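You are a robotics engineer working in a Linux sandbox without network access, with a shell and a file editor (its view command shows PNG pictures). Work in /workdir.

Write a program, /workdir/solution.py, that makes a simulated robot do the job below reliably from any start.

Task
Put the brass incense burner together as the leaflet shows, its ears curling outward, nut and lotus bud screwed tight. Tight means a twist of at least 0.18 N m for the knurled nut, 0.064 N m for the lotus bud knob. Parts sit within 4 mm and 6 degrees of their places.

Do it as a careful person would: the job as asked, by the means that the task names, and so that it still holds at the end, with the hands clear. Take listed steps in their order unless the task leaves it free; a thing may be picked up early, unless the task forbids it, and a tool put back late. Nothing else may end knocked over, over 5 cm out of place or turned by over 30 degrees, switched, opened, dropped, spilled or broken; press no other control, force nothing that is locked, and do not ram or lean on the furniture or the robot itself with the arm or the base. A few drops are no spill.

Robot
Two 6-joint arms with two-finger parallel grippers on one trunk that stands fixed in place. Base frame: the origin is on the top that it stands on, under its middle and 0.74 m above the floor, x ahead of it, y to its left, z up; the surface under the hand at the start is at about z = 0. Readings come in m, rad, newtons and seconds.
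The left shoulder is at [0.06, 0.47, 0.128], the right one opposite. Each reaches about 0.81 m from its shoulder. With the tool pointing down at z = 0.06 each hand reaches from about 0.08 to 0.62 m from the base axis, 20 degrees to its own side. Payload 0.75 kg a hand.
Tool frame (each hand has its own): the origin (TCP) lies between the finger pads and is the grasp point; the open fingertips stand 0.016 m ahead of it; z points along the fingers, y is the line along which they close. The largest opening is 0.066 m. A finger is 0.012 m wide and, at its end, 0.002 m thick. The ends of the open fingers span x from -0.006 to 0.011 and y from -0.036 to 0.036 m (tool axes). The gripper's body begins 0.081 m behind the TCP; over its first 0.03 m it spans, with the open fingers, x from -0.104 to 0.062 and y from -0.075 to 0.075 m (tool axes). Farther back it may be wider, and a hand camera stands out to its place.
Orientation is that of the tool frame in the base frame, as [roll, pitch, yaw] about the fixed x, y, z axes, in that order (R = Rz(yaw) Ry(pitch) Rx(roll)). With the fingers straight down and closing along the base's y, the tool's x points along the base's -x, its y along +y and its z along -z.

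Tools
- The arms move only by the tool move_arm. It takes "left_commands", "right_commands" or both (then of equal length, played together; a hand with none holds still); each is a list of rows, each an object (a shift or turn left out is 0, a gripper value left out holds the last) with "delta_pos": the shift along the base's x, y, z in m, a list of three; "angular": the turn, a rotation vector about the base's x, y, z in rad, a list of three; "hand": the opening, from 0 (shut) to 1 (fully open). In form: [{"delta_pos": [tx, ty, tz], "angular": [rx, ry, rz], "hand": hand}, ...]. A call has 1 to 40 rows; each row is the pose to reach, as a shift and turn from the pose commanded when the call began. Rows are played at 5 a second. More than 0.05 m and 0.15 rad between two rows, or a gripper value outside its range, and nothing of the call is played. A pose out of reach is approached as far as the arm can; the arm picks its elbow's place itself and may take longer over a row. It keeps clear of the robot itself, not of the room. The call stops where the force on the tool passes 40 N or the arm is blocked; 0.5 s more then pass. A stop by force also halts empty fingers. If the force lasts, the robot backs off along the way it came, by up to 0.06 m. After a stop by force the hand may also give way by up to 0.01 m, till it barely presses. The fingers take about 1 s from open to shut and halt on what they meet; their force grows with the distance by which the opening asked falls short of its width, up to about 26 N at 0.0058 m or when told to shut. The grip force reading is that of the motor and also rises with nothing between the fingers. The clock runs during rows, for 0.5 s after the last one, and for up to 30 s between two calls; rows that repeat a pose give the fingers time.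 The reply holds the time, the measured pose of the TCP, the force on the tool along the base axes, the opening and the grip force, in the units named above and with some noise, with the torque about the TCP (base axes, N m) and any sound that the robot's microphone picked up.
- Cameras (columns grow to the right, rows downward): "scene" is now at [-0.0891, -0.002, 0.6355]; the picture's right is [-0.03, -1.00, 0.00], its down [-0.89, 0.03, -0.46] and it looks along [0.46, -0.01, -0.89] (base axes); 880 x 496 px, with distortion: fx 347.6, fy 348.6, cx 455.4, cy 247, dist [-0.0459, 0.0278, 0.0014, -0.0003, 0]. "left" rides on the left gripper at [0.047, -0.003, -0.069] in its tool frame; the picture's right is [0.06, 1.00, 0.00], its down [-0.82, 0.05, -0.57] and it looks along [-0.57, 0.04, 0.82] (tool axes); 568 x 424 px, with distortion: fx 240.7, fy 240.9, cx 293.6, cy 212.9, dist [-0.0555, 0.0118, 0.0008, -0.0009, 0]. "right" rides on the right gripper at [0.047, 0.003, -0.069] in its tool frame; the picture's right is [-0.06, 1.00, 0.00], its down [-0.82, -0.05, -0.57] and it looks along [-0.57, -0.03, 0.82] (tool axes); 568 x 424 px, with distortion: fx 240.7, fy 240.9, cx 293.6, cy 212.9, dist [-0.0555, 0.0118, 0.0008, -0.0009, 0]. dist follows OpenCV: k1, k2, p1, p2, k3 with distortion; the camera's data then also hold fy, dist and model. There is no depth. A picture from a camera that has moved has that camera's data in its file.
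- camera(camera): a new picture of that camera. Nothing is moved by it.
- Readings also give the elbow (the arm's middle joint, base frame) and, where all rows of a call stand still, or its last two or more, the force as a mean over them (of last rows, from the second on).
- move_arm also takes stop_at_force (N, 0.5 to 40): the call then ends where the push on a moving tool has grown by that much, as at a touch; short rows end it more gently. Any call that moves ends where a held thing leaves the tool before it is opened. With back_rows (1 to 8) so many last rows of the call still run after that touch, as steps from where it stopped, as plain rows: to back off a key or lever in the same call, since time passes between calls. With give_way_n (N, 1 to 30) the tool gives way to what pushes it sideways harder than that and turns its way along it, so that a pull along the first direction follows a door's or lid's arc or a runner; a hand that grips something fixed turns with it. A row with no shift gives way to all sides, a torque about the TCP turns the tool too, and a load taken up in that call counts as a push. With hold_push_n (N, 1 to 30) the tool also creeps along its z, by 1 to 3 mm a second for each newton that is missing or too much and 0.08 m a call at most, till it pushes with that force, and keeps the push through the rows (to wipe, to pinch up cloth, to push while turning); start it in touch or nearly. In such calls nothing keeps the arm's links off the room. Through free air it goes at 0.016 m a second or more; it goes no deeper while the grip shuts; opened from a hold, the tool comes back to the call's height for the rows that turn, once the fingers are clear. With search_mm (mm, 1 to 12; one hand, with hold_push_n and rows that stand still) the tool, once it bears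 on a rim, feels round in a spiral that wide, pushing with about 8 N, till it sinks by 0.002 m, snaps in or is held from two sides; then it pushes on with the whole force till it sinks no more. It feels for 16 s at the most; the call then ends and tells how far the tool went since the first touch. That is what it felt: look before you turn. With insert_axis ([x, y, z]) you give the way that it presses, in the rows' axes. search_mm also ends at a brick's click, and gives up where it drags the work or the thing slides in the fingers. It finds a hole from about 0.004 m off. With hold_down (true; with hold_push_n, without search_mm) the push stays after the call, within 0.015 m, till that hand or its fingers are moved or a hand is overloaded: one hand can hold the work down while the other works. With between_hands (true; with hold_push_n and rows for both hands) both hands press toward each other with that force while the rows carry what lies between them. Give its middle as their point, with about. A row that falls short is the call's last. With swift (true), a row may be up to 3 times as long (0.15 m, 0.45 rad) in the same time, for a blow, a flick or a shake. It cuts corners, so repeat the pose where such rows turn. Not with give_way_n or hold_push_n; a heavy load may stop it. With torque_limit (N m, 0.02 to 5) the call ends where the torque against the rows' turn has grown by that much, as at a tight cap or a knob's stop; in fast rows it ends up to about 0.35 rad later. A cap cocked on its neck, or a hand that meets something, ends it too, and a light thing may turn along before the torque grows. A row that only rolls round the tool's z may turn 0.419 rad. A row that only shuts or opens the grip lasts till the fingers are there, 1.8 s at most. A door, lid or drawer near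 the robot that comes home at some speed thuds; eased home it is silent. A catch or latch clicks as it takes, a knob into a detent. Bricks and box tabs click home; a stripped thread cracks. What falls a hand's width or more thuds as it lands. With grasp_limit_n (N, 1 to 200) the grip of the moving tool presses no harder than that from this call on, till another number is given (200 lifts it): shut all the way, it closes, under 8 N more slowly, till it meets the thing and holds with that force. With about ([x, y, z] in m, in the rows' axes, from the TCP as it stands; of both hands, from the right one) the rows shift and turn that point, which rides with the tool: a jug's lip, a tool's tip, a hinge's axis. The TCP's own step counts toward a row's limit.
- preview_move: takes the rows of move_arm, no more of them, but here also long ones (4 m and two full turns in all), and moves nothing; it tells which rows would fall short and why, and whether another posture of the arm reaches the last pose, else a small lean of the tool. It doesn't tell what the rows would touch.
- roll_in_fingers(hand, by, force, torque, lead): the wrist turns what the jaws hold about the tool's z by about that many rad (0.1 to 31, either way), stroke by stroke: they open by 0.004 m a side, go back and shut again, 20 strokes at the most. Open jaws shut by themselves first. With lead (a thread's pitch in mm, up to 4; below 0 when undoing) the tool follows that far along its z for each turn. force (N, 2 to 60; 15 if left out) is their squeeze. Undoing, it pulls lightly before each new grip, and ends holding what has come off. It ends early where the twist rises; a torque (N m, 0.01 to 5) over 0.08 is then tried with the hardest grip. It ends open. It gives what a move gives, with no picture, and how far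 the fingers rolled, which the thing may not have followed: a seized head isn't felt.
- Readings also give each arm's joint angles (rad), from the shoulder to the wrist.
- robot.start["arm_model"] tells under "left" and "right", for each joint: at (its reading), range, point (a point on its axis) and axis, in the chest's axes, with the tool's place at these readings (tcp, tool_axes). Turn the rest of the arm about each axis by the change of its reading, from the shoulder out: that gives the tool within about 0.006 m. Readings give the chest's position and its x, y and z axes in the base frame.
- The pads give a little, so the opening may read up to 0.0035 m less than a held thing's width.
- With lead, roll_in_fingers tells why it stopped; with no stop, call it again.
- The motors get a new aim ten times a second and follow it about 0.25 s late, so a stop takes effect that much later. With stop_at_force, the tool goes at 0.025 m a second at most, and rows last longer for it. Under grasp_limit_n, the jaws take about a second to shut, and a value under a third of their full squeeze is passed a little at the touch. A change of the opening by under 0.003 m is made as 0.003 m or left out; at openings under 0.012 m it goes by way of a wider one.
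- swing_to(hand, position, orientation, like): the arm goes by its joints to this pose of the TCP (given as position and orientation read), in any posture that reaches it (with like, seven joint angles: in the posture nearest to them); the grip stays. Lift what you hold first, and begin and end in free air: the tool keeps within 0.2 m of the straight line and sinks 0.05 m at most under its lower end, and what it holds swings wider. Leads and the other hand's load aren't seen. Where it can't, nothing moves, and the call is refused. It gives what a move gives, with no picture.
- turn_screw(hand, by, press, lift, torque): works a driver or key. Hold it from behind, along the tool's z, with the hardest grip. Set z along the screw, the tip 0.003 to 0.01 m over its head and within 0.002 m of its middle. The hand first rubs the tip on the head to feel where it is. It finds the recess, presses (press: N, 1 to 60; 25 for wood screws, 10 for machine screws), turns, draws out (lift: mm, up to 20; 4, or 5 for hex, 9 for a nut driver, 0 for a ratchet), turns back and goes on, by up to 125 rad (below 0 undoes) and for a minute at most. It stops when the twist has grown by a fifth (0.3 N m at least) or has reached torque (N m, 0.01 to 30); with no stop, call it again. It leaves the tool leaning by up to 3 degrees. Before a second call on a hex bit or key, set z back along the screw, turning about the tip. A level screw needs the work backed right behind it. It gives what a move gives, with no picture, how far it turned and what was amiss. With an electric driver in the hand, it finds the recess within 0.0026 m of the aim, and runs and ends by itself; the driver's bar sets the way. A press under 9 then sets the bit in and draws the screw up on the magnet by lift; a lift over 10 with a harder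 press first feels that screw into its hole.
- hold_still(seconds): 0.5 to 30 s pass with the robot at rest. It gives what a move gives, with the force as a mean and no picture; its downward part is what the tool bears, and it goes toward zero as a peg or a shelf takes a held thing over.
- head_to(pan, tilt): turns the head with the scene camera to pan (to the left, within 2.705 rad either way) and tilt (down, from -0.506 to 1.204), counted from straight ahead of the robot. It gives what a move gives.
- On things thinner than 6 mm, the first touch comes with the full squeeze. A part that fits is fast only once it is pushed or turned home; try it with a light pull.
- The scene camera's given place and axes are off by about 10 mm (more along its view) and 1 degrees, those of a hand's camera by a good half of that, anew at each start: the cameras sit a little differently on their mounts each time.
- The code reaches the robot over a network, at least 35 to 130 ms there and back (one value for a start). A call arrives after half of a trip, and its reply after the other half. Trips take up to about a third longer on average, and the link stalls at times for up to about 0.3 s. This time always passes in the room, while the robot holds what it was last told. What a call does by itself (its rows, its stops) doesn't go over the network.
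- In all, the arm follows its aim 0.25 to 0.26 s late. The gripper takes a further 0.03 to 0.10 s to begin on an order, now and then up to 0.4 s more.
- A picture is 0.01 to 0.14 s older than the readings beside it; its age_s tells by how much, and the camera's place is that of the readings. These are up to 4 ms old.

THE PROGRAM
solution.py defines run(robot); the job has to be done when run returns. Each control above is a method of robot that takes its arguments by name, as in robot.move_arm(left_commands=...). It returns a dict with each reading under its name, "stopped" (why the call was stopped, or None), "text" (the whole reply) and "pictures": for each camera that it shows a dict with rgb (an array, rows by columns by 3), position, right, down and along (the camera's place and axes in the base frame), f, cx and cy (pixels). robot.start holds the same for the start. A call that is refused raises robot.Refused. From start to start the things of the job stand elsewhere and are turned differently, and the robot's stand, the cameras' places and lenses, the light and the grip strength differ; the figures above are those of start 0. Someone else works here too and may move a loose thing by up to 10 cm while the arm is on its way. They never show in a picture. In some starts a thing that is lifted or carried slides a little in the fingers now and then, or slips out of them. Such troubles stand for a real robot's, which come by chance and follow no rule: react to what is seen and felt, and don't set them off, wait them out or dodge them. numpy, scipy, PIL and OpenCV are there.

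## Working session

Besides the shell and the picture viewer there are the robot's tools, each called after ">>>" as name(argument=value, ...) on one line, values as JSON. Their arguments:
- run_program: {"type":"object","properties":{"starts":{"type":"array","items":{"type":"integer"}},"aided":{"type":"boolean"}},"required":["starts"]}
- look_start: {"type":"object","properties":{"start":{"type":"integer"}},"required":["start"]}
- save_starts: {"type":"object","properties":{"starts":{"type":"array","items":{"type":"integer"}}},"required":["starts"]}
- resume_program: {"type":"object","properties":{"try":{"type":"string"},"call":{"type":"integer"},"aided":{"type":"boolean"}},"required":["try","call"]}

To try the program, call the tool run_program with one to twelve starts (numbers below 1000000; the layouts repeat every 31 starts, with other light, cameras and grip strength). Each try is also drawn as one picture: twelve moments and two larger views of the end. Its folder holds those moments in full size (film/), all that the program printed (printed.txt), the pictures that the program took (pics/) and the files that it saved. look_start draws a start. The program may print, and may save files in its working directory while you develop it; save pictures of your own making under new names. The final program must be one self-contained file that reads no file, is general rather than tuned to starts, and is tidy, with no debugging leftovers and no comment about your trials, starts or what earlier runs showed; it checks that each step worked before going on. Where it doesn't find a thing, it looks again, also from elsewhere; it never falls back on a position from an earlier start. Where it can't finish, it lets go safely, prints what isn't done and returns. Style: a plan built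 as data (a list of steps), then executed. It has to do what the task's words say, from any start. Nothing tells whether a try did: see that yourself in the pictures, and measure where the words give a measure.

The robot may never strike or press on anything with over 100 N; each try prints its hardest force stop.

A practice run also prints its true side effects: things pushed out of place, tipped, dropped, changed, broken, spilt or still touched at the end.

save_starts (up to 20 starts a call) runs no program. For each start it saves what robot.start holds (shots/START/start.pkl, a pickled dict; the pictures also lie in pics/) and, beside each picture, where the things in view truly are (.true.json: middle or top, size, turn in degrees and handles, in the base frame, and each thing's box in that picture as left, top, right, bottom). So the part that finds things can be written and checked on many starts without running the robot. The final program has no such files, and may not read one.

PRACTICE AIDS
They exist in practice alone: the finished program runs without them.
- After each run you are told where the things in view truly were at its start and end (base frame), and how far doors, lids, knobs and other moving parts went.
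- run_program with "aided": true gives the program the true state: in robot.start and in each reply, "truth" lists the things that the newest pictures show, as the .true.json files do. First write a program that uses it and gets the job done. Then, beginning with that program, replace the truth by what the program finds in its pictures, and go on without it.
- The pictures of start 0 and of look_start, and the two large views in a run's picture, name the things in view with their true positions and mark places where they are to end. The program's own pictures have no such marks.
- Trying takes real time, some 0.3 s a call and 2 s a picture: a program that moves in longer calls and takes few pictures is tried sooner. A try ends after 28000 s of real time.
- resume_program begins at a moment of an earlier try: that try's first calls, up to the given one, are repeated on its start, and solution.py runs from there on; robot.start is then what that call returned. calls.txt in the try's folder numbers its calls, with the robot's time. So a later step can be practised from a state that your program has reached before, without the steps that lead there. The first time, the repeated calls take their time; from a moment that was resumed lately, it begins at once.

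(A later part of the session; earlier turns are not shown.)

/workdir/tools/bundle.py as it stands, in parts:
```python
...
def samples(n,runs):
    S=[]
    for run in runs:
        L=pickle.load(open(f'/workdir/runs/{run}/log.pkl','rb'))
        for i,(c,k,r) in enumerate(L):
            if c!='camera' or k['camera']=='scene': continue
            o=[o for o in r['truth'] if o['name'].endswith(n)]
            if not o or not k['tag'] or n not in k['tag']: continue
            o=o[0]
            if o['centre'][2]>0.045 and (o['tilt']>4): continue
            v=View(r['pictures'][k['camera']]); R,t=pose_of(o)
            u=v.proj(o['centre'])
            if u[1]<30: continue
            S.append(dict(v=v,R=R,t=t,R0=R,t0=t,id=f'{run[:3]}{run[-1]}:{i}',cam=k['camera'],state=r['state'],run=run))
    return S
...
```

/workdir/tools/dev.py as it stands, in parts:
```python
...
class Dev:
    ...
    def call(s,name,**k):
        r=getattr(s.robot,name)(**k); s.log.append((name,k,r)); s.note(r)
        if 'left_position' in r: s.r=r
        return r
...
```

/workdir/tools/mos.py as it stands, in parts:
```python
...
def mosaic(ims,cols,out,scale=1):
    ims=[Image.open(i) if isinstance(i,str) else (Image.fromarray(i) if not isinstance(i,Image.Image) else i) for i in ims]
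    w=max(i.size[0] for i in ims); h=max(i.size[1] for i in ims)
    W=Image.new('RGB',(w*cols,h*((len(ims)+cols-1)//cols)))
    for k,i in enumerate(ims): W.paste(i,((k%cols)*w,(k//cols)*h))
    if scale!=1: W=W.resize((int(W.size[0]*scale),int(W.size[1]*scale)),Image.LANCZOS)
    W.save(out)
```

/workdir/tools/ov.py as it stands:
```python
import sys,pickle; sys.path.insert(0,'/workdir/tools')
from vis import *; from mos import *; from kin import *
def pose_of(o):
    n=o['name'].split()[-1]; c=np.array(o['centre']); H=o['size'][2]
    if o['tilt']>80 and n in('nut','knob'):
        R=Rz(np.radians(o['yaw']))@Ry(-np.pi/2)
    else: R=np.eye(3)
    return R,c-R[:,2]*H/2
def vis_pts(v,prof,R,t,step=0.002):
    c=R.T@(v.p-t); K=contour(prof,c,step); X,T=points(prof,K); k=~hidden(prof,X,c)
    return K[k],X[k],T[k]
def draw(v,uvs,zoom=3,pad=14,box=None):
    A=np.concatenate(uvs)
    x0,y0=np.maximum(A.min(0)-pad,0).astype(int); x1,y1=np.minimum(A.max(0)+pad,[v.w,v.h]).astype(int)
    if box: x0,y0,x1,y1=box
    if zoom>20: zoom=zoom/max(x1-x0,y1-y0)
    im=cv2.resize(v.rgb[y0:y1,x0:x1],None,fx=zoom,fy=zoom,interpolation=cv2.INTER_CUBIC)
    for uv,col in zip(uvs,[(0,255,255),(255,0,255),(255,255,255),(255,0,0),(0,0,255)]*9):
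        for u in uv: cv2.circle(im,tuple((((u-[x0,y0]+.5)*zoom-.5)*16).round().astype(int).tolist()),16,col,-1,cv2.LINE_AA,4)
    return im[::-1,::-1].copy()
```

View /workdir/view/a.png

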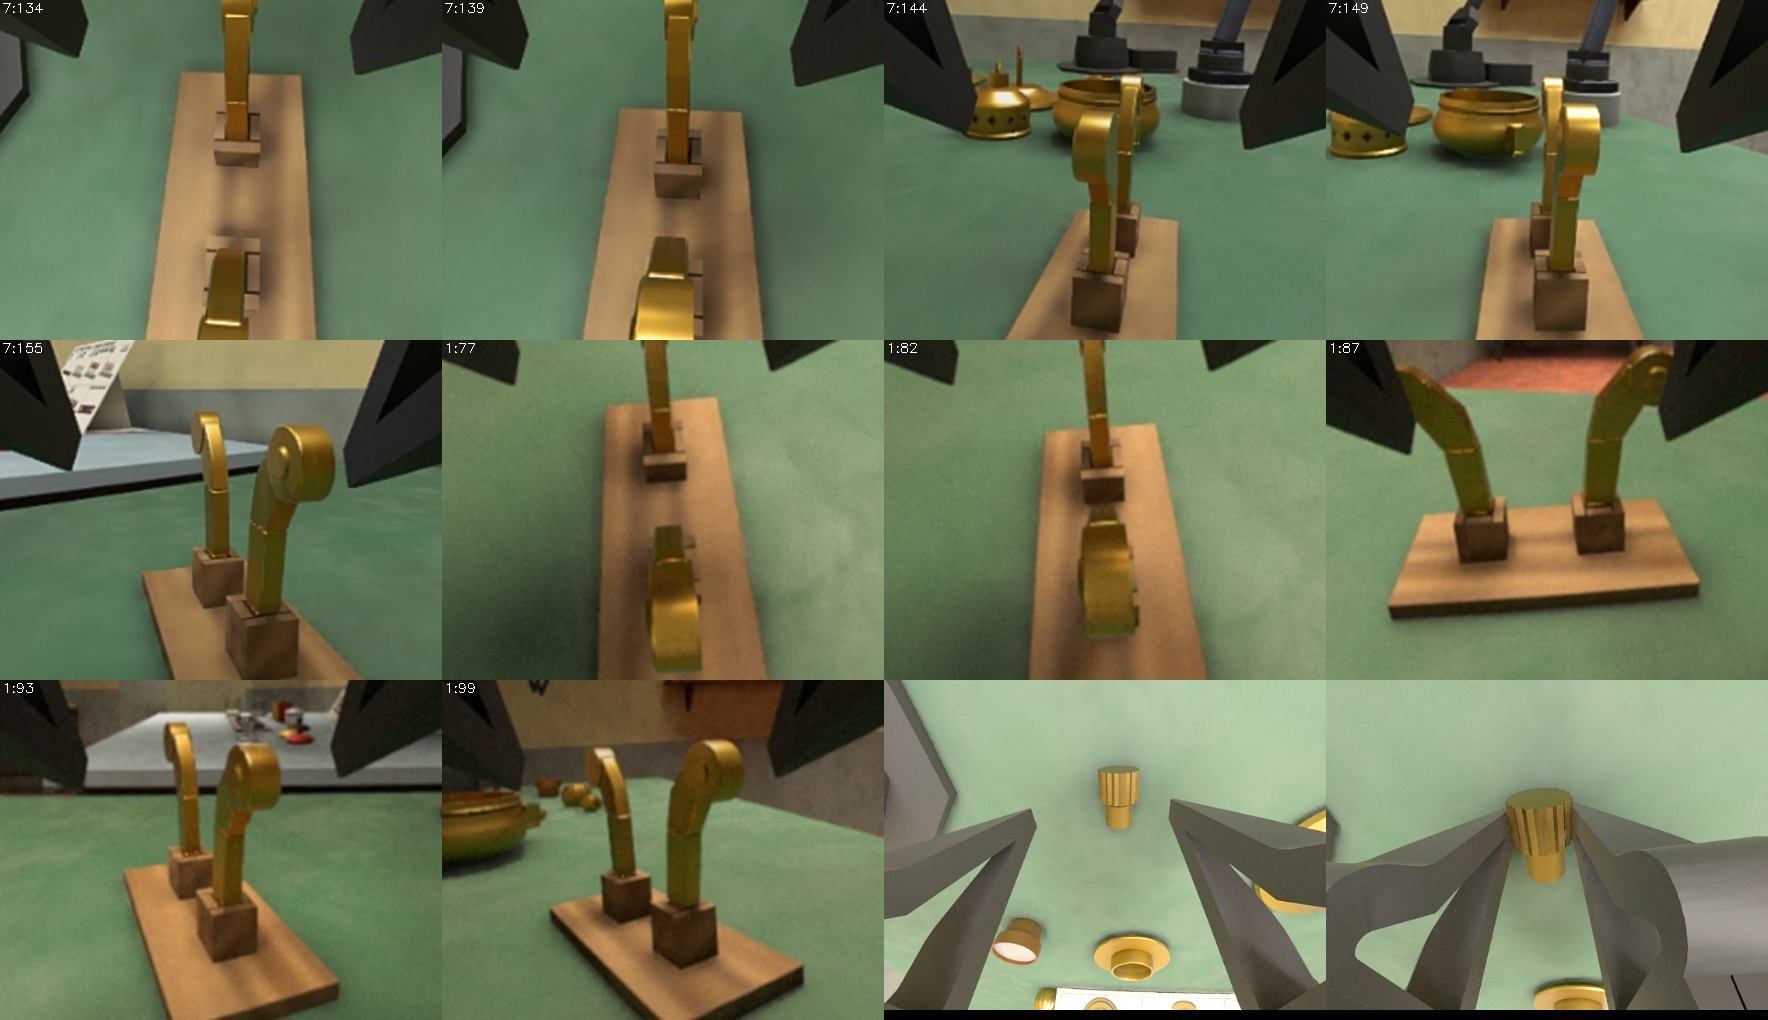

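```bash
cd /workdir; cat > tools/vis.py <<'E'
import numpy as np, cv2
from functools import cached_property
def rotvec(w): return cv2.Rodrigues(np.asarray(w,float))[0]
def logrot(R): return cv2.Rodrigues(np.ascontiguousarray(R))[0].ravel()
def unit(a): return a/(np.linalg.norm(a,axis=-1,keepdims=True)+1e-12)
def ramp(x,lo,hi): return np.clip((x-lo)/(hi-lo),0,1)
class View:
    def __init__(s,pic):
        s.rgb=pic['rgb']; s.img=cv2.GaussianBlur(s.rgb.astype(np.float32),(0,0),0.6)
        s.f=np.array([pic['f'],pic['fy']]); s.c0=np.array([pic['cx'],pic['cy']]); s.dist=np.array(pic['dist'])
        U,_,V=np.linalg.svd(np.array([pic['right'],pic['down'],pic['along']]).T)
        s.R=U@V; s.p=np.array(pic['position'],float); s.h,s.w=s.rgb.shape[:2]
        r,g,b=s.img.transpose(2,0,1); green=(g>1.12*r)&(g>1.12*b)&(g>30)
        s.cloth=np.median(s.img[green],0) if green.sum()>500 else np.array([90.,115,82])
        s.maps={}
    @cached_property
    def warmth(s):
        r,g,b=(s.img*(np.array([90,115,82])/115*s.cloth[1]/s.cloth).astype(np.float32)).transpose(2,0,1)
        return (r-b)/(r+g+b+30)
    @cached_property
    def brass(s):
        r,g,b=s.img.transpose(2,0,1)
        return np.maximum(ramp(s.warmth,0.12,0.3),ramp(r,170,210)*ramp(r-g,-15,-3)).astype(np.float32)
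    @cached_property
    def dark(s):
        return (ramp(s.img[...,1]/s.cloth[1],0.8,0.55)*ramp(s.warmth,0.25,0.15)).astype(np.float32)
    def pix(s,X):
        z=np.maximum(X[...,2],1e-3); x=X[...,0]/z; y=X[...,1]/z; r=np.minimum(x*x+y*y,3.0); k1,k2,p1,p2,_=s.dist
        g=1+r*(k1+k2*r)
        return np.stack([x*g+2*p1*x*y+p2*(r+2*x*x),y*g+p1*(r+2*y*y)+2*p2*x*y],-1)*s.f+s.c0
    def proj(s,W): return s.pix((np.asarray(W)-s.p)@s.R)
    def rays(s,uv):
        K=np.array([[s.f[0],0,s.c0[0]],[0,s.f[1],s.c0[1]],[0,0,1]])
        n=cv2.undistortPoints(np.asarray(uv,float).reshape(-1,1,2),K,s.dist).reshape(-1,2)
        return np.c_[n,np.ones(len(n))]
    def sample(s,img,uv):
        uv=uv.astype(np.float32)
        return cv2.remap(img,uv[...,0],uv[...,1],cv2.INTER_LINEAR,borderMode=cv2.BORDER_REPLICATE)
    def normals(s,W,T):
        uv=s.proj(W); t=unit(s.proj(W+1e-4*T)-uv)
        return uv,np.c_[t[:,1],-t[:,0]]
    def edge_maps(s,stuff):
        if stuff not in s.maps:
            M=getattr(s,stuff); m=cv2.dilate(s.img,np.ones((3,3)))+25
            gx,gy=(cv2.Sobel(s.img,cv2.CV_32F,a,1-a,scale=0.25)/m for a in(1,0))
            xx,yy,xy=(gx*gx).sum(2),(gy*gy).sum(2),(gx*gy).sum(2)
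            G=[np.sqrt(np.maximum(np.cos(a)**2*xx+np.sin(a)**2*yy+np.sin(2*a)*xy,0)).astype(np.float32) for a in np.arange(8)*np.pi/8]
            G=[ramp(G[k]-G[(k+4)%8],0.01,0.15) for k in range(8)]
            shift=lambda a,d:cv2.warpAffine(M,np.float32([[1,0,-d*np.cos(a)],[0,1,-d*np.sin(a)]]),(s.w,s.h),borderMode=cv2.BORDER_REPLICATE)
            S=[shift(k*np.pi/8,2) for k in range(16)]
            E=[G[k%8]*S[(k+8)%16]*(1-0.7*S[k]) for k in range(16)]+[0.7*G[k]*np.minimum(S[k],S[k+8]) for k in range(8)]
            s.maps[stuff]=np.stack([np.pad(cv2.GaussianBlur(e,(0,0),1.2),1) for e in E])
        return s.maps[stuff]
def crossings(segs,X,d):
    a,b=segs[:,0],segs[:,1]
    dz=b[:,1]-a[:,1]; dz=np.where(abs(dz)<1e-6,1e-6,dz); k=(b[:,0]-a[:,0])/dz
    r0=a[:,0]+k*(X[:,2:]-a[:,1]); r1=k*d[:,2:]
    A=(d[:,:2]**2).sum(1)[:,None]-r1**2; B=(X[:,:2]*d[:,:2]).sum(1)[:,None]-r0*r1; C=(X[:,:2]**2).sum(1)[:,None]-r0**2
    D=B*B-A*C; S=np.sqrt(np.maximum(D,0)); out=[]
    for t in((-B+S)/A,(-B-S)/A):
        u=(X[:,2:]+t*d[:,2:]-a[:,1])/dz
        out.append(np.where((D>0)&(u>=0)&(u<=1),t,-np.inf))
    return np.hstack(out).max(1)
def contour(prof,c,step=0.002,sharp=()):
    e=prof[1:]-prof[:-1]; ln=np.linalg.norm(e,axis=1); n=np.c_[e[:,1],-e[:,0]]/ln[:,None]
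    rc=np.hypot(c[0],c[1]); ac=np.arctan2(c[1],c[0]); out=[]
    k=n[:,0]*prof[:-1,0]+n[:,1]*(prof[:-1,1]-c[2])
    for i in range(len(e)):
        if abs(k[i])<n[i,0]*rc:
            m=max(int(ln[i]/step+.5),1); u=(np.arange(m)+.5)/m; a=np.arccos(k[i]/(n[i,0]*rc))
            for sg in(1,-1): out.append(np.c_[np.full(m,i),u,np.full(m,ac+sg*a),np.ones(m)])
        if prof[i,0]>5e-4:
            m=max(int(2*np.pi*prof[i,0]/step),16); a=np.arange(m)*2*np.pi/m
            f0,f1=(n[j,0]*rc*np.cos(a)>k[j] for j in(i-1,i))
            keep=(f0!=f1)|(f0&(i in sharp))
            out.append(np.c_[np.full(m,i),np.zeros(m),ac+a,np.zeros(m)][keep])
    return np.concatenate(out)
def points(prof,K):
    i=K[:,0].astype(int); e=prof[i+1]-prof[i]; rz=prof[i]+K[:,1:2]*e; ca,sa=np.cos(K[:,2]),np.sin(K[:,2])
    X=np.c_[rz[:,0]*ca,rz[:,0]*sa,rz[:,1]]; e=unit(e)
    T=np.where(K[:,3:]==1,np.c_[e[:,0]*ca,e[:,0]*sa,e[:,1]],np.c_[-sa,ca,0*sa])
    return X,T
def classify(hit,X,T,c):
    d=unit(c-X); o=np.cross(d,T)*0.0012/(np.linalg.norm(np.cross(d,T),axis=1)[:,None]+1e-9)
    seen=hit(X,d)<0.0015
    a,b=(np.isfinite(hit(X+sg*o,d)) for sg in(1,-1))
    return seen,np.where((a&~b)[:,None],-T,T),a!=b
def find_edges(v,uv,n,outer,reach,stuff):
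    s=np.arange(-reach-2.5,reach+2.51,0.5); t=np.c_[-n[:,1],n[:,0]]
    base=uv[:,None]+s[None,:,None]*n[:,None]
    I=sum(v.sample(v.img,base+o*t[:,None]) for o in(-1,0,1))/3; M=v.sample(getattr(v,stuff),base)
    g=np.linalg.norm((I[:,5:-3]-I[:,3:-5])/(np.maximum(I[:,5:-3],I[:,3:-5]).mean(1,keepdims=True)+25),axis=2); s=s[4:-4]
    gate=np.where(outer[:,None],M[:,:-8]*(1-0.7*M[:,8:]),np.minimum(M[:,:-8],M[:,8:]))[:,1:-1]
    pk=(g[:,1:-1]>=g[:,2:])&(g[:,1:-1]>g[:,:-2])
    q=pk*gate*ramp(g[:,1:-1],0.015,0.09)
    j=(q*(1+np.minimum(g[:,1:-1],.3))*np.exp(-0.5*(s[1:-1]/(0.6*reach))**2)).argmax(1); i=np.arange(len(uv)); a,b,c=g[i,j],g[i,j+1],g[i,j+2]
    off=s[j+1]+0.25*np.clip((a-c)/np.minimum(a-2*b+c,-1e-9),-1,1)
    return off,q[i,j]*(uv[:,0]>2)*(uv[:,0]<v.w-3)*(uv[:,1]>2)*(uv[:,1]<v.h-3)
def coarse(v,X,T,outer,R,t,rng,scales=(0.94,1,1.06),stuff='brass'):
    E=v.edge_maps(stuff); found=[]; g=np.arange(-rng,rng+1,2)
    k=np.linspace(0,len(X)-1,min(len(X),160)).astype(int); W,T,outer=X[k]@R.T+t,T[k]@R.T,outer[k]
    mid=W.mean(0)
    for sc in scales:
        dt=(mid-v.p)*(sc-1); uv,n=v.normals(W+dt,T)
        b=np.round(np.arctan2(n[:,1],n[:,0])/(np.pi/8)).astype(int); b=np.where(outer,b%16,16+b%8)
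        x=np.clip(np.round(uv[:,0])[:,None].astype(int)+g+1,0,v.w+1); y=np.clip(np.round(uv[:,1])[:,None].astype(int)+g+1,0,v.h+1)
        S=E[b[:,None,None],y[:,:,None],x[:,None,:]].mean(0); m=(mid+dt-v.p)@v.R
        for j,i in np.argwhere((S>=cv2.dilate(S,np.ones((5,5))))&(S>0.8*S.max()))[:8]:
            found.append((S[j,i],t+dt+v.R@(v.rays(v.pix(m)+[g[i],g[j]])[0]*m[2]-m)))
    return sorted(found,key=lambda f:-f[0])
def lin(v,X,T,outer,R,t,reach,stuff='brass'):
    W=X@R.T; uv,n=v.normals(W+t,T@R.T)
    off,w=find_edges(v,uv,n,outer,reach,stuff)
    G=np.stack([((v.proj(W+t+1e-5*e)-uv)*n).sum(1)/1e-5 for e in np.eye(3)],1)
    w=w/(1+(off/max(0.3*reach,0.5))**2)
    return G,np.c_[G,np.cross(W,G)],off,w,uv
E
cat > tools/fing.py <<'E'
import sys; sys.path.insert(0,'/workdir/tools')
from ov import *
np.set_printoptions(precision=2,suppress=True,linewidth=200)
def fpts(p,w):
    A,B,C,D=p[0:3],p[3:6],np.r_[p[6:8],-30],np.r_[p[8:10],-25]
    X=[];T=[]
    for s in(1,-1):
        for a,b,u in((D,A,np.linspace(0,.96,30)),(A,B,np.linspace(.15,.85,12)),(B,C,np.linspace(.04,1,30))):
            P=(a+(b-a)*u[:,None])/1e3+[0,w/2,0]; X.append(P*[1,s,1]); T.append(np.tile(-s*unit(b-a)*[1,s,1],(len(u),1)))
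    return np.concatenate(X),np.concatenate(T)
S=[]
def add(pic,st,h,key):
    v=View(pic); p,R=P(st,h); v.p=R.T@(v.p-p); v.R=R.T@v.R; S.append(dict(v=v,w=st[h+'_gripper_width'],key=key))
for s in range(31):
    st=pickle.load(open(f'/workdir/shots/{s}/start.pkl','rb'))
    for h in('left','right'): add(st['pictures'][h],st,h,(s,h))
L=pickle.load(open('/workdir/runs/008_start0/log.pkl','rb'))
for i in(151,154,179,182,156,161,189):
    r=L[i][2]; h=L[i][1]['camera']; add(r['pictures'][h],r['state'],h,(0,h))
for s in S[:2]+S[-3:]: print(s['v'].p*1e3,s['v'].R.T.round(4).tolist(),s['w'])
keys=sorted({s['key'] for s in S}); E={k:(np.eye(3),np.zeros(3)) for k in keys}
p=np.array([7,0,16,-4,0,14,-15,0,20,22.]); p0=p.copy()
for s in S[:62]:
    X,T=fpts(p,s['w']); E[s['key']]=(np.eye(3),coarse(s['v'],X,T,np.ones(len(X),bool),np.eye(3),np.zeros(3),30,(.94,.97,1,1.03,1.06),'dark')[0][1])
for reach in [14,14,12,10,8,8,6,5,4,3,3,2,2,2,2,2]:
    m=10; H=np.zeros((m+6*len(keys),)*2); b=np.zeros(len(H))
    for s in S:
        R,t=E[s['key']]; X,T=fpts(p,s['w']); G,J,off,w,uv=lin(s['v'],X,T,np.ones(len(X),bool),R,t,reach,'dark'); s['uv']=uv; s['q']=(w>.5).mean()
        if s['w']<.06: w=w*5
        Jp=np.stack([(((fpts(p+.01*e,s['w'])[0]-X)@R.T)*G).sum(1)/.01 for e in np.eye(10)],1)
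        j=keys.index(s['key']); A=np.c_[Jp,J]; ix=np.r_[:m,m+6*j:m+6*j+6]
        H[np.ix_(ix,ix)]+=A.T@(A*w[:,None]); b[ix]+=A.T@(w*off)
    for j,k in enumerate(keys):
        ix=np.r_[m+6*j:m+6*j+6]; pr=np.r_[[1/.003**2]*3,[1/.007**2]*3]*.3; H[ix,ix]+=pr; b[ix]-=pr*np.r_[E[k][1],logrot(E[k][0])]
    H[range(m),range(m)]+=.05; b[:m]-=.05*(p-p0)
    x=np.linalg.solve(H,b); p=p+x[:m]
    for j,k in enumerate(keys): E[k]=(rotvec(x[m+6*j+3:m+6*j+6])@E[k][0],E[k][1]+x[m+6*j:m+6*j+3])
print(p,np.array([s['q'] for s in S]))
A=np.array([np.r_[E[k][1]*1e3,np.degrees(logrot(E[k][0]))] for k in keys]); print(A.mean(0),A.std(0),abs(A).max(0)); print(A[:4])
mosaic([draw(s['v'],[s['uv'][::2]],1,box=(0,100,568,424)) for s in S[:3]+S[-7:-4]],3,'/workdir/view/a.png')
E
sed -i '/^def vis_pts/,/return K\[k\]/d' tools/ov.py; python3 tools/fing.py
```

```text
[ 46.88  -3.25 -68.71] [[0.0591, 0.9983, -0.0016], [-0.8165, 0.0474, -0.5754], [-0.5744, 0.0353, 0.8178]] 0.066
[ 46.87   2.95 -68.41] [[-0.0611, 0.9981, -0.0012], [-0.8163, -0.0506, -0.5754], [-0.5744, -0.0342, 0.8179]] 0.066
[ 46.51  -3.12 -68.76] [[0.0596, 0.9982, -0.0015], [-0.8168, 0.0478, -0.5749], [-0.5738, 0.0355, 0.8182]] 0.0
[ 46.3   -3.21 -69.11] [[0.0593, 0.9982, -0.0016], [-0.8172, 0.0476, -0.5744], [-0.5733, 0.0354, 0.8186]] 0.0
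[ 46.79  -2.86 -68.78] [[0.0586, 0.9983, -0.0013], [-0.8173, 0.0473, -0.5743], [-0.5732, 0.0347, 0.8187]] 0.0
[  8.74  -0.32  16.54  -0.82  -0.85  15.21 -16.98   3.55  16.96  17.96] [0.41 0.99 0.81 0.83 0.76 0.5  1.   0.97 1.   0.97 0.97 0.96 0.97 0.95 1.   1.   0.97 0.9  0.85 0.89 0.99 0.97 0.94 0.99 0.9  0.94 1.   0.97 0.54 0.98 0.92 0.95 0.93 0.69 1.   0.99 0.94 0.96 0.94
 0.42 0.97 0.98 0.91 0.87 0.97 0.99 0.71 0.71 0.94 0.9  0.99 0.97 0.9  0.88 0.97 0.97 0.99 0.99 1.   1.   0.8  0.75 0.8  0.52 0.78 0.55 0.38 0.24 0.4 ]
[-0.01 -0.49 -0.    0.05  0.   -0.03] [5.45 3.52 5.87 0.36 0.31 0.44] [14.58 10.9  15.01  0.75  1.02  1.44]
[[ -2.24   3.32  -2.71  -0.53   0.36  -0.88]
 [  5.42  -5.03  -3.01  -0.18  -0.07  -0.61]
 [  1.96  -3.55   0.88   0.32  -0.23  -0.14]
 [-13.42   1.34   8.57   0.29  -0.06   0.01]]
```

View /workdir/view/a.png

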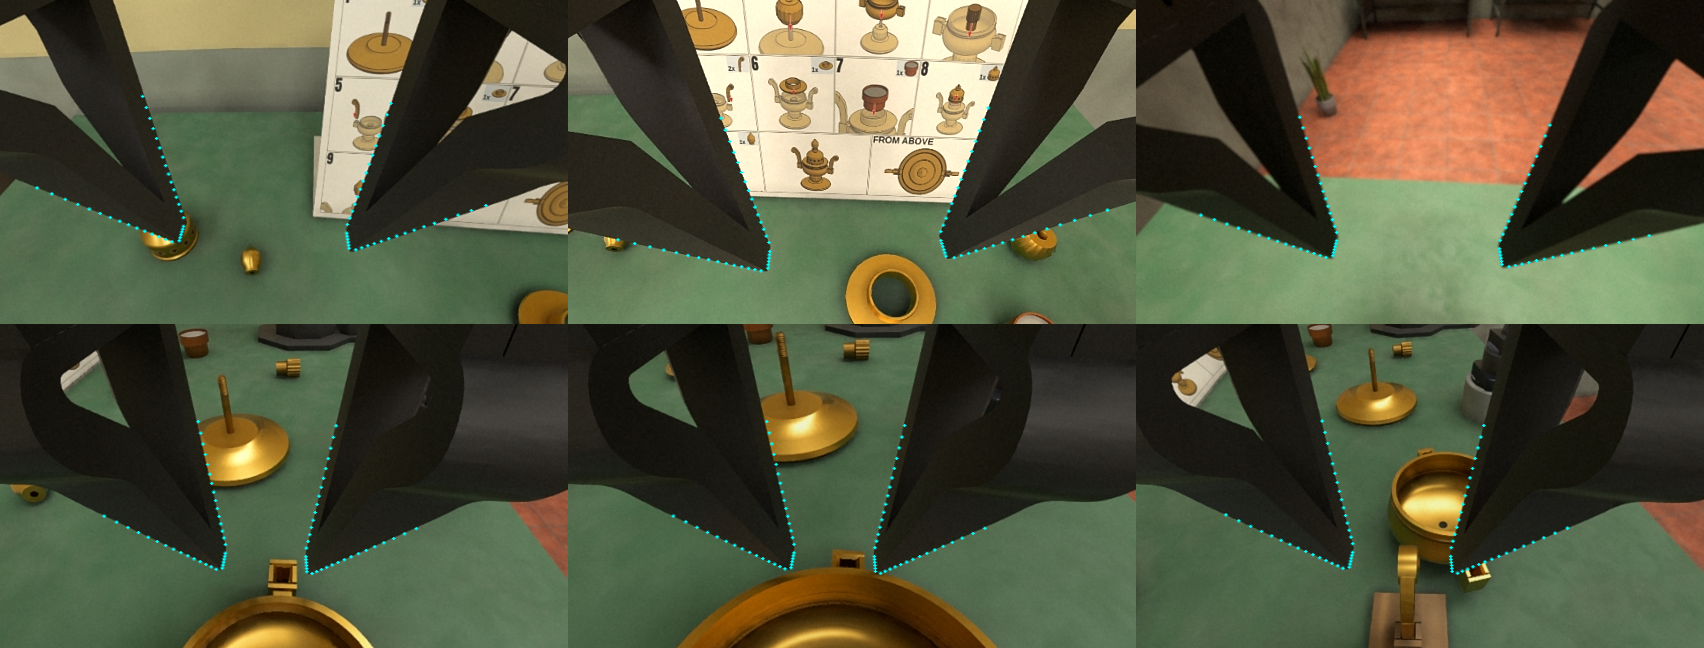

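```bash
cd /workdir
cat >> tools/vis.py <<'E'
def refine(v,feat,R0,t0,t,R=None,st=0.01,sr=0.04,reaches=(6,4,3,2,2),stuff='brass'):
    R=R0 if R is None else R; pr=np.r_[[st**-2]*3,[sr**-2]*3]
    for k,reach in enumerate(reaches):
        if k in(0,2): X,T,outer=feat(R.T@(v.p-t))
        G,J,off,w,uv=lin(v,X,T,outer,R,t,reach,stuff); a=w*min(1,60/len(w))*(4/reach)**2
        x=np.linalg.solve(J.T@(J*a[:,None])+np.diag(pr),J.T@(a*off)-pr*np.r_[t-t0,logrot(R@R0.T)])
        t=t+x[:3]; R=rotvec(x[3:])@R
    return w.mean(),R,t,uv
def fit(v,feat,R0,t0,rng=36,scales=(.9,.95,1,1.05,1.1),tries=4,stuff='brass',**k):
    X,T,outer=feat(R0.T@(v.p-t0))
    return max((refine(v,feat,R0,t0,t,stuff=stuff,**k) for _,t in coarse(v,X,T,outer,R0,t0,rng,scales,stuff)[:tries]),key=lambda f:f[0])
E
cat > tools/bundle.py <<'E'
import sys; sys.path.insert(0,'/workdir/tools')
from ov import *
np.set_printoptions(precision=2,suppress=True,linewidth=200)
SPEC={
'foot':("[(0,0),(58,0),(66,z1),(66,z2),(r3,z3),(rr,z3),(rr,z4),(r5,80),(0,80)]",dict(z1=3,z2=8,r3=28,z3=21,rr=4,z4=78,r5=3),(3,4,5,7)),
'stem':("[(rh,0),(r1,0),(r2,z2),(r2,36-z2),(r1,36),(rh,36),(rh,0)]",dict(rh=5.5,r1=17,r2=24.7,z2=12),(0,1,4,5)),
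'bowl':("[(rh,0),(20,0),(r0,4),(r1,12),(r2,20),(56,z2),(r3,37),(r4,44),(r5,48),(r6,56),(ri,56),(ri,30),(40,16),(24,zf),(rh,zf),(rh,0)]",dict(rh=4.6,r0=34,r1=46,r2=53,z2=28,r3=54.5,r4=50,r5=51,r6=50.5,ri=45.5,zf=5),(9,10,14)),
'neck':("[(ri,zb),(rs0,zb),(rs0,0),(rs,0),(rs,zb),(54,zb),(54,z1),(ro,z2),(ro,28),(ri,28),(ri,zb)]",dict(ri=24.5,zb=6,rs0=41,rs=45,z1=9,ro=28.5,z2=12),(0,1,2,3,4,5,6,7,8,9)),
'cup':("[(0,0),(r0,0),(r1,z1),(r1,z2),(27.5,z2),(27.5,36),(ri,36),(ri,za),(0,za)]",dict(r0=20,r1=23,z1=4,z2=20,ri=25,za=31),(4,5,6)),
'lid':("[(0,0),(36,0),(36,z0),(r1,z1),(r1,z2),(r3,z3),(rb,z4),(rb,z5),(rs,z5),(rs,71),(1.5,73),(0,73)]",dict(z0=3,r1=33.5,z1=6,z2=32,r3=24,z3=42,rb=11,z4=49,z5=61,rs=3),(6,7,8)),
'nut':("[(rh,10),(rh,0),(r1,0),(r1,z1),(r2,z1),(r2,39),(0,39)]",dict(rh=4.5,r1=9.5,z1=18,r2=13.3),(1,2,3,4,5)),
'knob':("[(rh,8),(rh,0),(r1,0),(r1,z1),(r2,z2),(r3,z3),(r4,35),(0,42)]",dict(rh=3,r1=9.5,z1=7,r2=13.3,z2=17,r3=12,z3=26,r4=6),(1,2)),
}
def mk(n,p): return np.array(eval(SPEC[n][0],dict(p)),float)/1e3
def feats(n,prof,c,step=0.002):
    K=contour(prof,c,step,SPEC[n][2]); X,T=points(prof,K); segs=np.stack([prof[:-1],prof[1:]],1)
    seen,T,outer=classify(lambda X,d:crossings(segs,X,d),X,T,c)
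    return X[seen],T[seen],outer[seen],K[seen]
def samples(n,runs):
    S=[]
    for run in runs:
        L=pickle.load(open(f'/workdir/runs/{run}/log.pkl','rb'))
        for i,(c,k,r) in enumerate(L):
            if c!='camera' or k['camera']=='scene': continue
            o=[o for o in r['truth'] if o['name'].endswith(n)]
            if not o or not k['tag'] or n not in k['tag']: continue
            o=o[0]
            if o['centre'][2]>0.045 and (o['tilt']>4): continue
            v=View(r['pictures'][k['camera']]); R,t=pose_of(o)
            u=v.proj(o['centre'])
            if u[1]<30: continue
            S.append(dict(v=v,R=R,t=t,R0=R,t0=t,id=f'{run[:3]}{run[-1]}:{i}',cam=k['camera'],state=r['state'],run=run))
    return S
def bundle(n,S,its=16):
    p=dict(SPEC[n][1]); names=list(p); p0=np.array([p[k] for k in names],float)
    for it in range(its):
        prof=mk(n,p); m=len(names); H=np.zeros((m+6*len(S),)*2); b=np.zeros(len(H))
        if it in(0,7):
            for s in S: s['q'],s['R'],s['t'],_=fit(s['v'],lambda c:feats(n,prof,c)[:3],s['R0'],s['t0'],50); s['v'].maps={}
        reach=[5,4,4,3,3,3,3,3,3,3][it] if it<10 else 2
        for j,s in enumerate(S):
            X,T,outer,K=feats(n,prof,s['R'].T@(s['v'].p-s['t']),0.0015)
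            G,J,off,w,uv=lin(s['v'],X,T,outer,s['R'],s['t'],reach); s['uv']=[uv[outer][::2],uv[~outer][::2]]; s['q']=w.mean(); w=w*s['q']**2
            Jp=np.stack([(((points(mk(n,dict(p,**{k:p[k]+.01})),K)[0]-X)@s['R'].T)*G).sum(1)/.01 for k in names],1)
            A=np.c_[Jp,J]; ix=np.r_[:m,m+6*j:m+6*j+6]
            H[np.ix_(ix,ix)]+=A.T@(A*w[:,None]); b[ix]+=A.T@(w*off)
            pr=np.r_[[1/.01**2]*3,[1/.03**2]*3]; ix=ix[m:]
            H[ix,ix]+=pr; b[ix]-=pr*np.r_[s['t']-s['t0'],logrot(s['R']@s['R0'].T)]
        pr=.3
        H[range(m),range(m)]+=pr; b[:m]-=pr*(np.array([p[k] for k in names])-p0)
        x=np.linalg.solve(H,b)
        for k,dx in zip(names,x): p[k]+=dx
        for j,s in enumerate(S):
            s['t']=s['t']+x[m+6*j:m+6*j+3]; s['R']=rotvec(x[m+6*j+3:m+6*j+6])@s['R']
    return p
if __name__=='__main__':
    ims=[]
    for n in sys.argv[2:]:
        S=samples(n,['006_start0','008_start0','009_start7','009_start1'])
        p=bundle(n,S); print(n,len(S),{k:round(float(x),1) for k,x in p.items()},np.round([s['q'] for s in S],1))
        pickle.dump([{k:x for k,x in s.items() if k!='v'}|dict(cp=s['v'].p,cR=s['v'].R) for s in S],open(f'/workdir/view/fit_{n}.pkl','wb'))
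        for s in S[::max(1,len(S)//int(sys.argv[1]))][:int(sys.argv[1])]:
            im=draw(s['v'],s['uv'],290,8); cv2.putText(im,s['id'],(2,12),0,.45,(255,255,255)); ims.append(im)
    mosaic(ims,6,'/workdir/view/a.png')
E
python3 tools/bundle.py 6 foot bowl stem neck
```

```text
foot 25 {'z1': 0.6, 'z2': 8.5, 'r3': 31.0, 'z3': 22.2, 'rr': 3.9, 'z4': 78.0, 'r5': 3.3} [0.9 0.6 0.4 0.9 0.6 0.7 0.5 0.1 0.6 0.6 0.7 0.7 0.7 0.6 0.7 0.6 0.5 0.3 0.4 0.7 0.7 0.6 0.6 0.6 0.6]
bowl 20 {'rh': 4.5, 'r0': 35.0, 'r1': 46.9, 'r2': 52.5, 'z2': 25.8, 'r3': 53.6, 'r4': 49.8, 'r5': 49.6, 'r6': 50.1, 'ri': 46.3, 'zf': 3.0} [0.8 0.8 0.5 0.5 0.5 0.5 0.8 0.8 0.8 0.6 0.3 0.5 0.6 0.8 0.2 0.5 0.3 0.4 0.4 0.5]
stem 13 {'rh': 6.7, 'r1': 18.3, 'r2': 25.4, 'z2': 13.8} [0.7 0.7 0.3 0.6 0.5 0.5 0.6 0.5 0.4 0.6 0.1 0.3 0.2]
neck 12 {'ri': 25.8, 'zb': 4.4, 'rs0': 41.0, 'rs': 45.1, 'z1': 10.5, 'ro': 28.4, 'z2': 10.1} [0.8 0.7 0.4 0.7 0.7 0.6 0.4 0.5 0.5 0.1 0.5 0.4]
```

View /workdir/view/a.png

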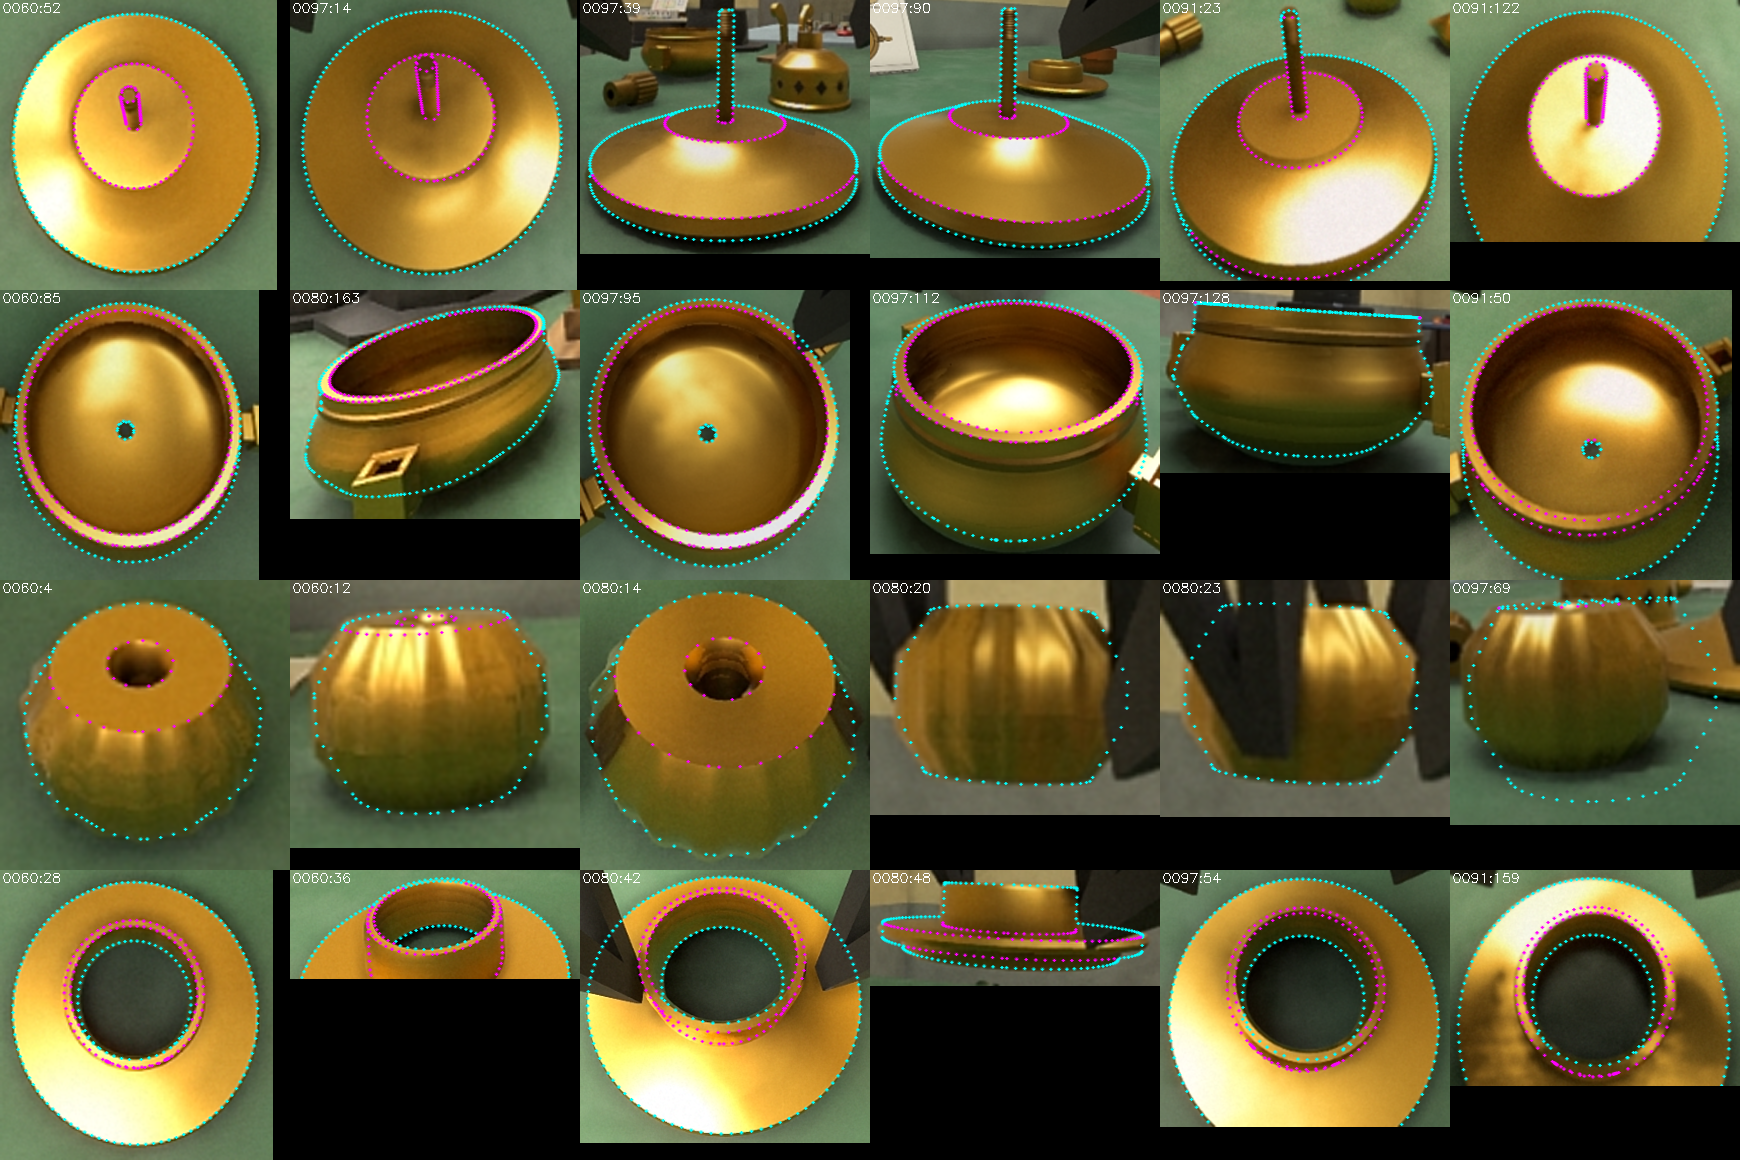

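```bash
cd /workdir; python3 - <<'E'
import re
s=open('tools/vis.py').read()
s=s[:s.index('def fit(')]+'''def fit(v,feat,R0,t0,rng=36,scales=(.9,.95,1,1.05,1.1),tries=4,shakes=14,stuff='brass',**k):
    X,T,outer=feat(R0.T@(v.p-t0)); mid=X.mean(0); dice=np.random.default_rng(0)
    best=max((refine(v,feat,R0,t0,t,stuff=stuff,**k) for _,t in coarse(v,X,T,outer,R0,t0,rng,scales,stuff)[:tries]),key=lambda f:f[0])
    for i in range(shakes):
        R=rotvec(dice.normal(0,k.get('sr',0.04),3)*[1,1,0.5])@(best[1] if i%2 else R0); m=best[1]@mid+best[2]; d=m-v.p
        t=m-R@mid+dice.normal(0,2,3)*np.linalg.norm(d)/v.f[0]+d*dice.normal(0,0.02)
        best=max(best,refine(v,feat,R0,t0,t,R,stuff=stuff,**dict(k,reaches=(4,3,2,2))),key=lambda f:f[0])
    return best
'''
open('tools/vis.py','w').write(s)
s=open('tools/bundle.py').read()
s=re.sub(r"'neck':.*\n","""'neck':("[(ri,zb),(rs0,zb),(rs0,0),(rs,0),(rs,zc),(54,zc),(54,z1),(ro,z2),(ro,28),(rt,28),(ri,zt),(ri,zb)]",dict(ri=24,rt=25.5,zt=26,zb=6,zc=5,rs0=41,rs=45,z1=9,ro=28.5,z2=11),(0,1,2,3,4,5,6,7,8,9)),\n""",s)
s=s.replace("dict(z1=3,z2=8,r3=28,z3=21,","dict(z1=1,z2=8,r3=30,z3=22,").replace("dict(rh=5.5,r1=17,r2=24.7,z2=12)","dict(rh=6.5,r1=18,r2=25,z2=13)").replace("r0=34,r1=46,r2=53,z2=28,r3=54.5,r4=50,r5=51,r6=50.5,ri=45.5,zf=5","r0=35,r1=47,r2=53,z2=27,r3=54,r4=50,r5=50,r6=50,ri=46,zf=4")
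s=s.replace("if u[1]<30: continue","if u[1]<30 or (o['centre'][2]<.045 and v.p[2]>.15 and 'side' in k['tag']) or ('under' in k['tag'] and o['centre'][2]<.045): continue")
open('tools/bundle.py','w').write(s)
E
time python3 tools/bundle.py 6 foot bowl neck cup lid
```

```text
foot 25 {'z1': 0.4, 'z2': 8.5, 'r3': 31.0, 'z3': 22.1, 'rr': 3.9, 'z4': 78.0, 'r5': 3.2} [0.9 0.6 0.4 0.9 0.8 0.7 0.7 0.7 0.6 0.7 0.7 0.7 0.7 0.6 0.7 0.7 0.7 0.6 0.6 0.7 0.7 0.6 0.6 0.5 0.6]
bowl 16 {'rh': 4.5, 'r0': 33.6, 'r1': 48.8, 'r2': 53.0, 'z2': 26.0, 'r3': 53.7, 'r4': 49.1, 'r5': 48.1, 'r6': 50.1, 'ri': 46.3, 'zf': 3.0} [0.8 0.8 0.8 0.8 0.8 0.6 0.5 0.5 0.6 0.8 0.8 0.7 0.3 0.4 0.4 0.5]
neck 12 {'ri': 24.6, 'rt': 25.9, 'zt': 25.6, 'zb': 6.2, 'zc': 6.5, 'rs0': 41.0, 'rs': 43.2, 'z1': 10.7, 'ro': 28.5, 'z2': 10.4} [0.8 0.7 0.5 0.8 0.7 0.6 0.5 0.6 0.7 0.1 0.5 0.5]
cup 7 {'r0': 20.4, 'r1': 22.9, 'z1': 3.7, 'z2': 22.1, 'ri': 25.4, 'za': 31.0} [0.7 0.6 0.5 0.6 0.5 0.6 0.4]
lid 12 {'z0': 3.2, 'r1': 32.7, 'z1': 6.0, 'z2': 33.8, 'r3': 22.5, 'z3': 43.4, 'rb': 11.0, 'z4': 47.7, 'z5': 61.6, 'rs': 2.9} [0.7 0.7 0.7 0.6 0.5 0.5 0.5 0.4 0.7 0.5 0.7 0.5]
real	0m42.232s
user	0m42.194s
sys	0m1.322s
```

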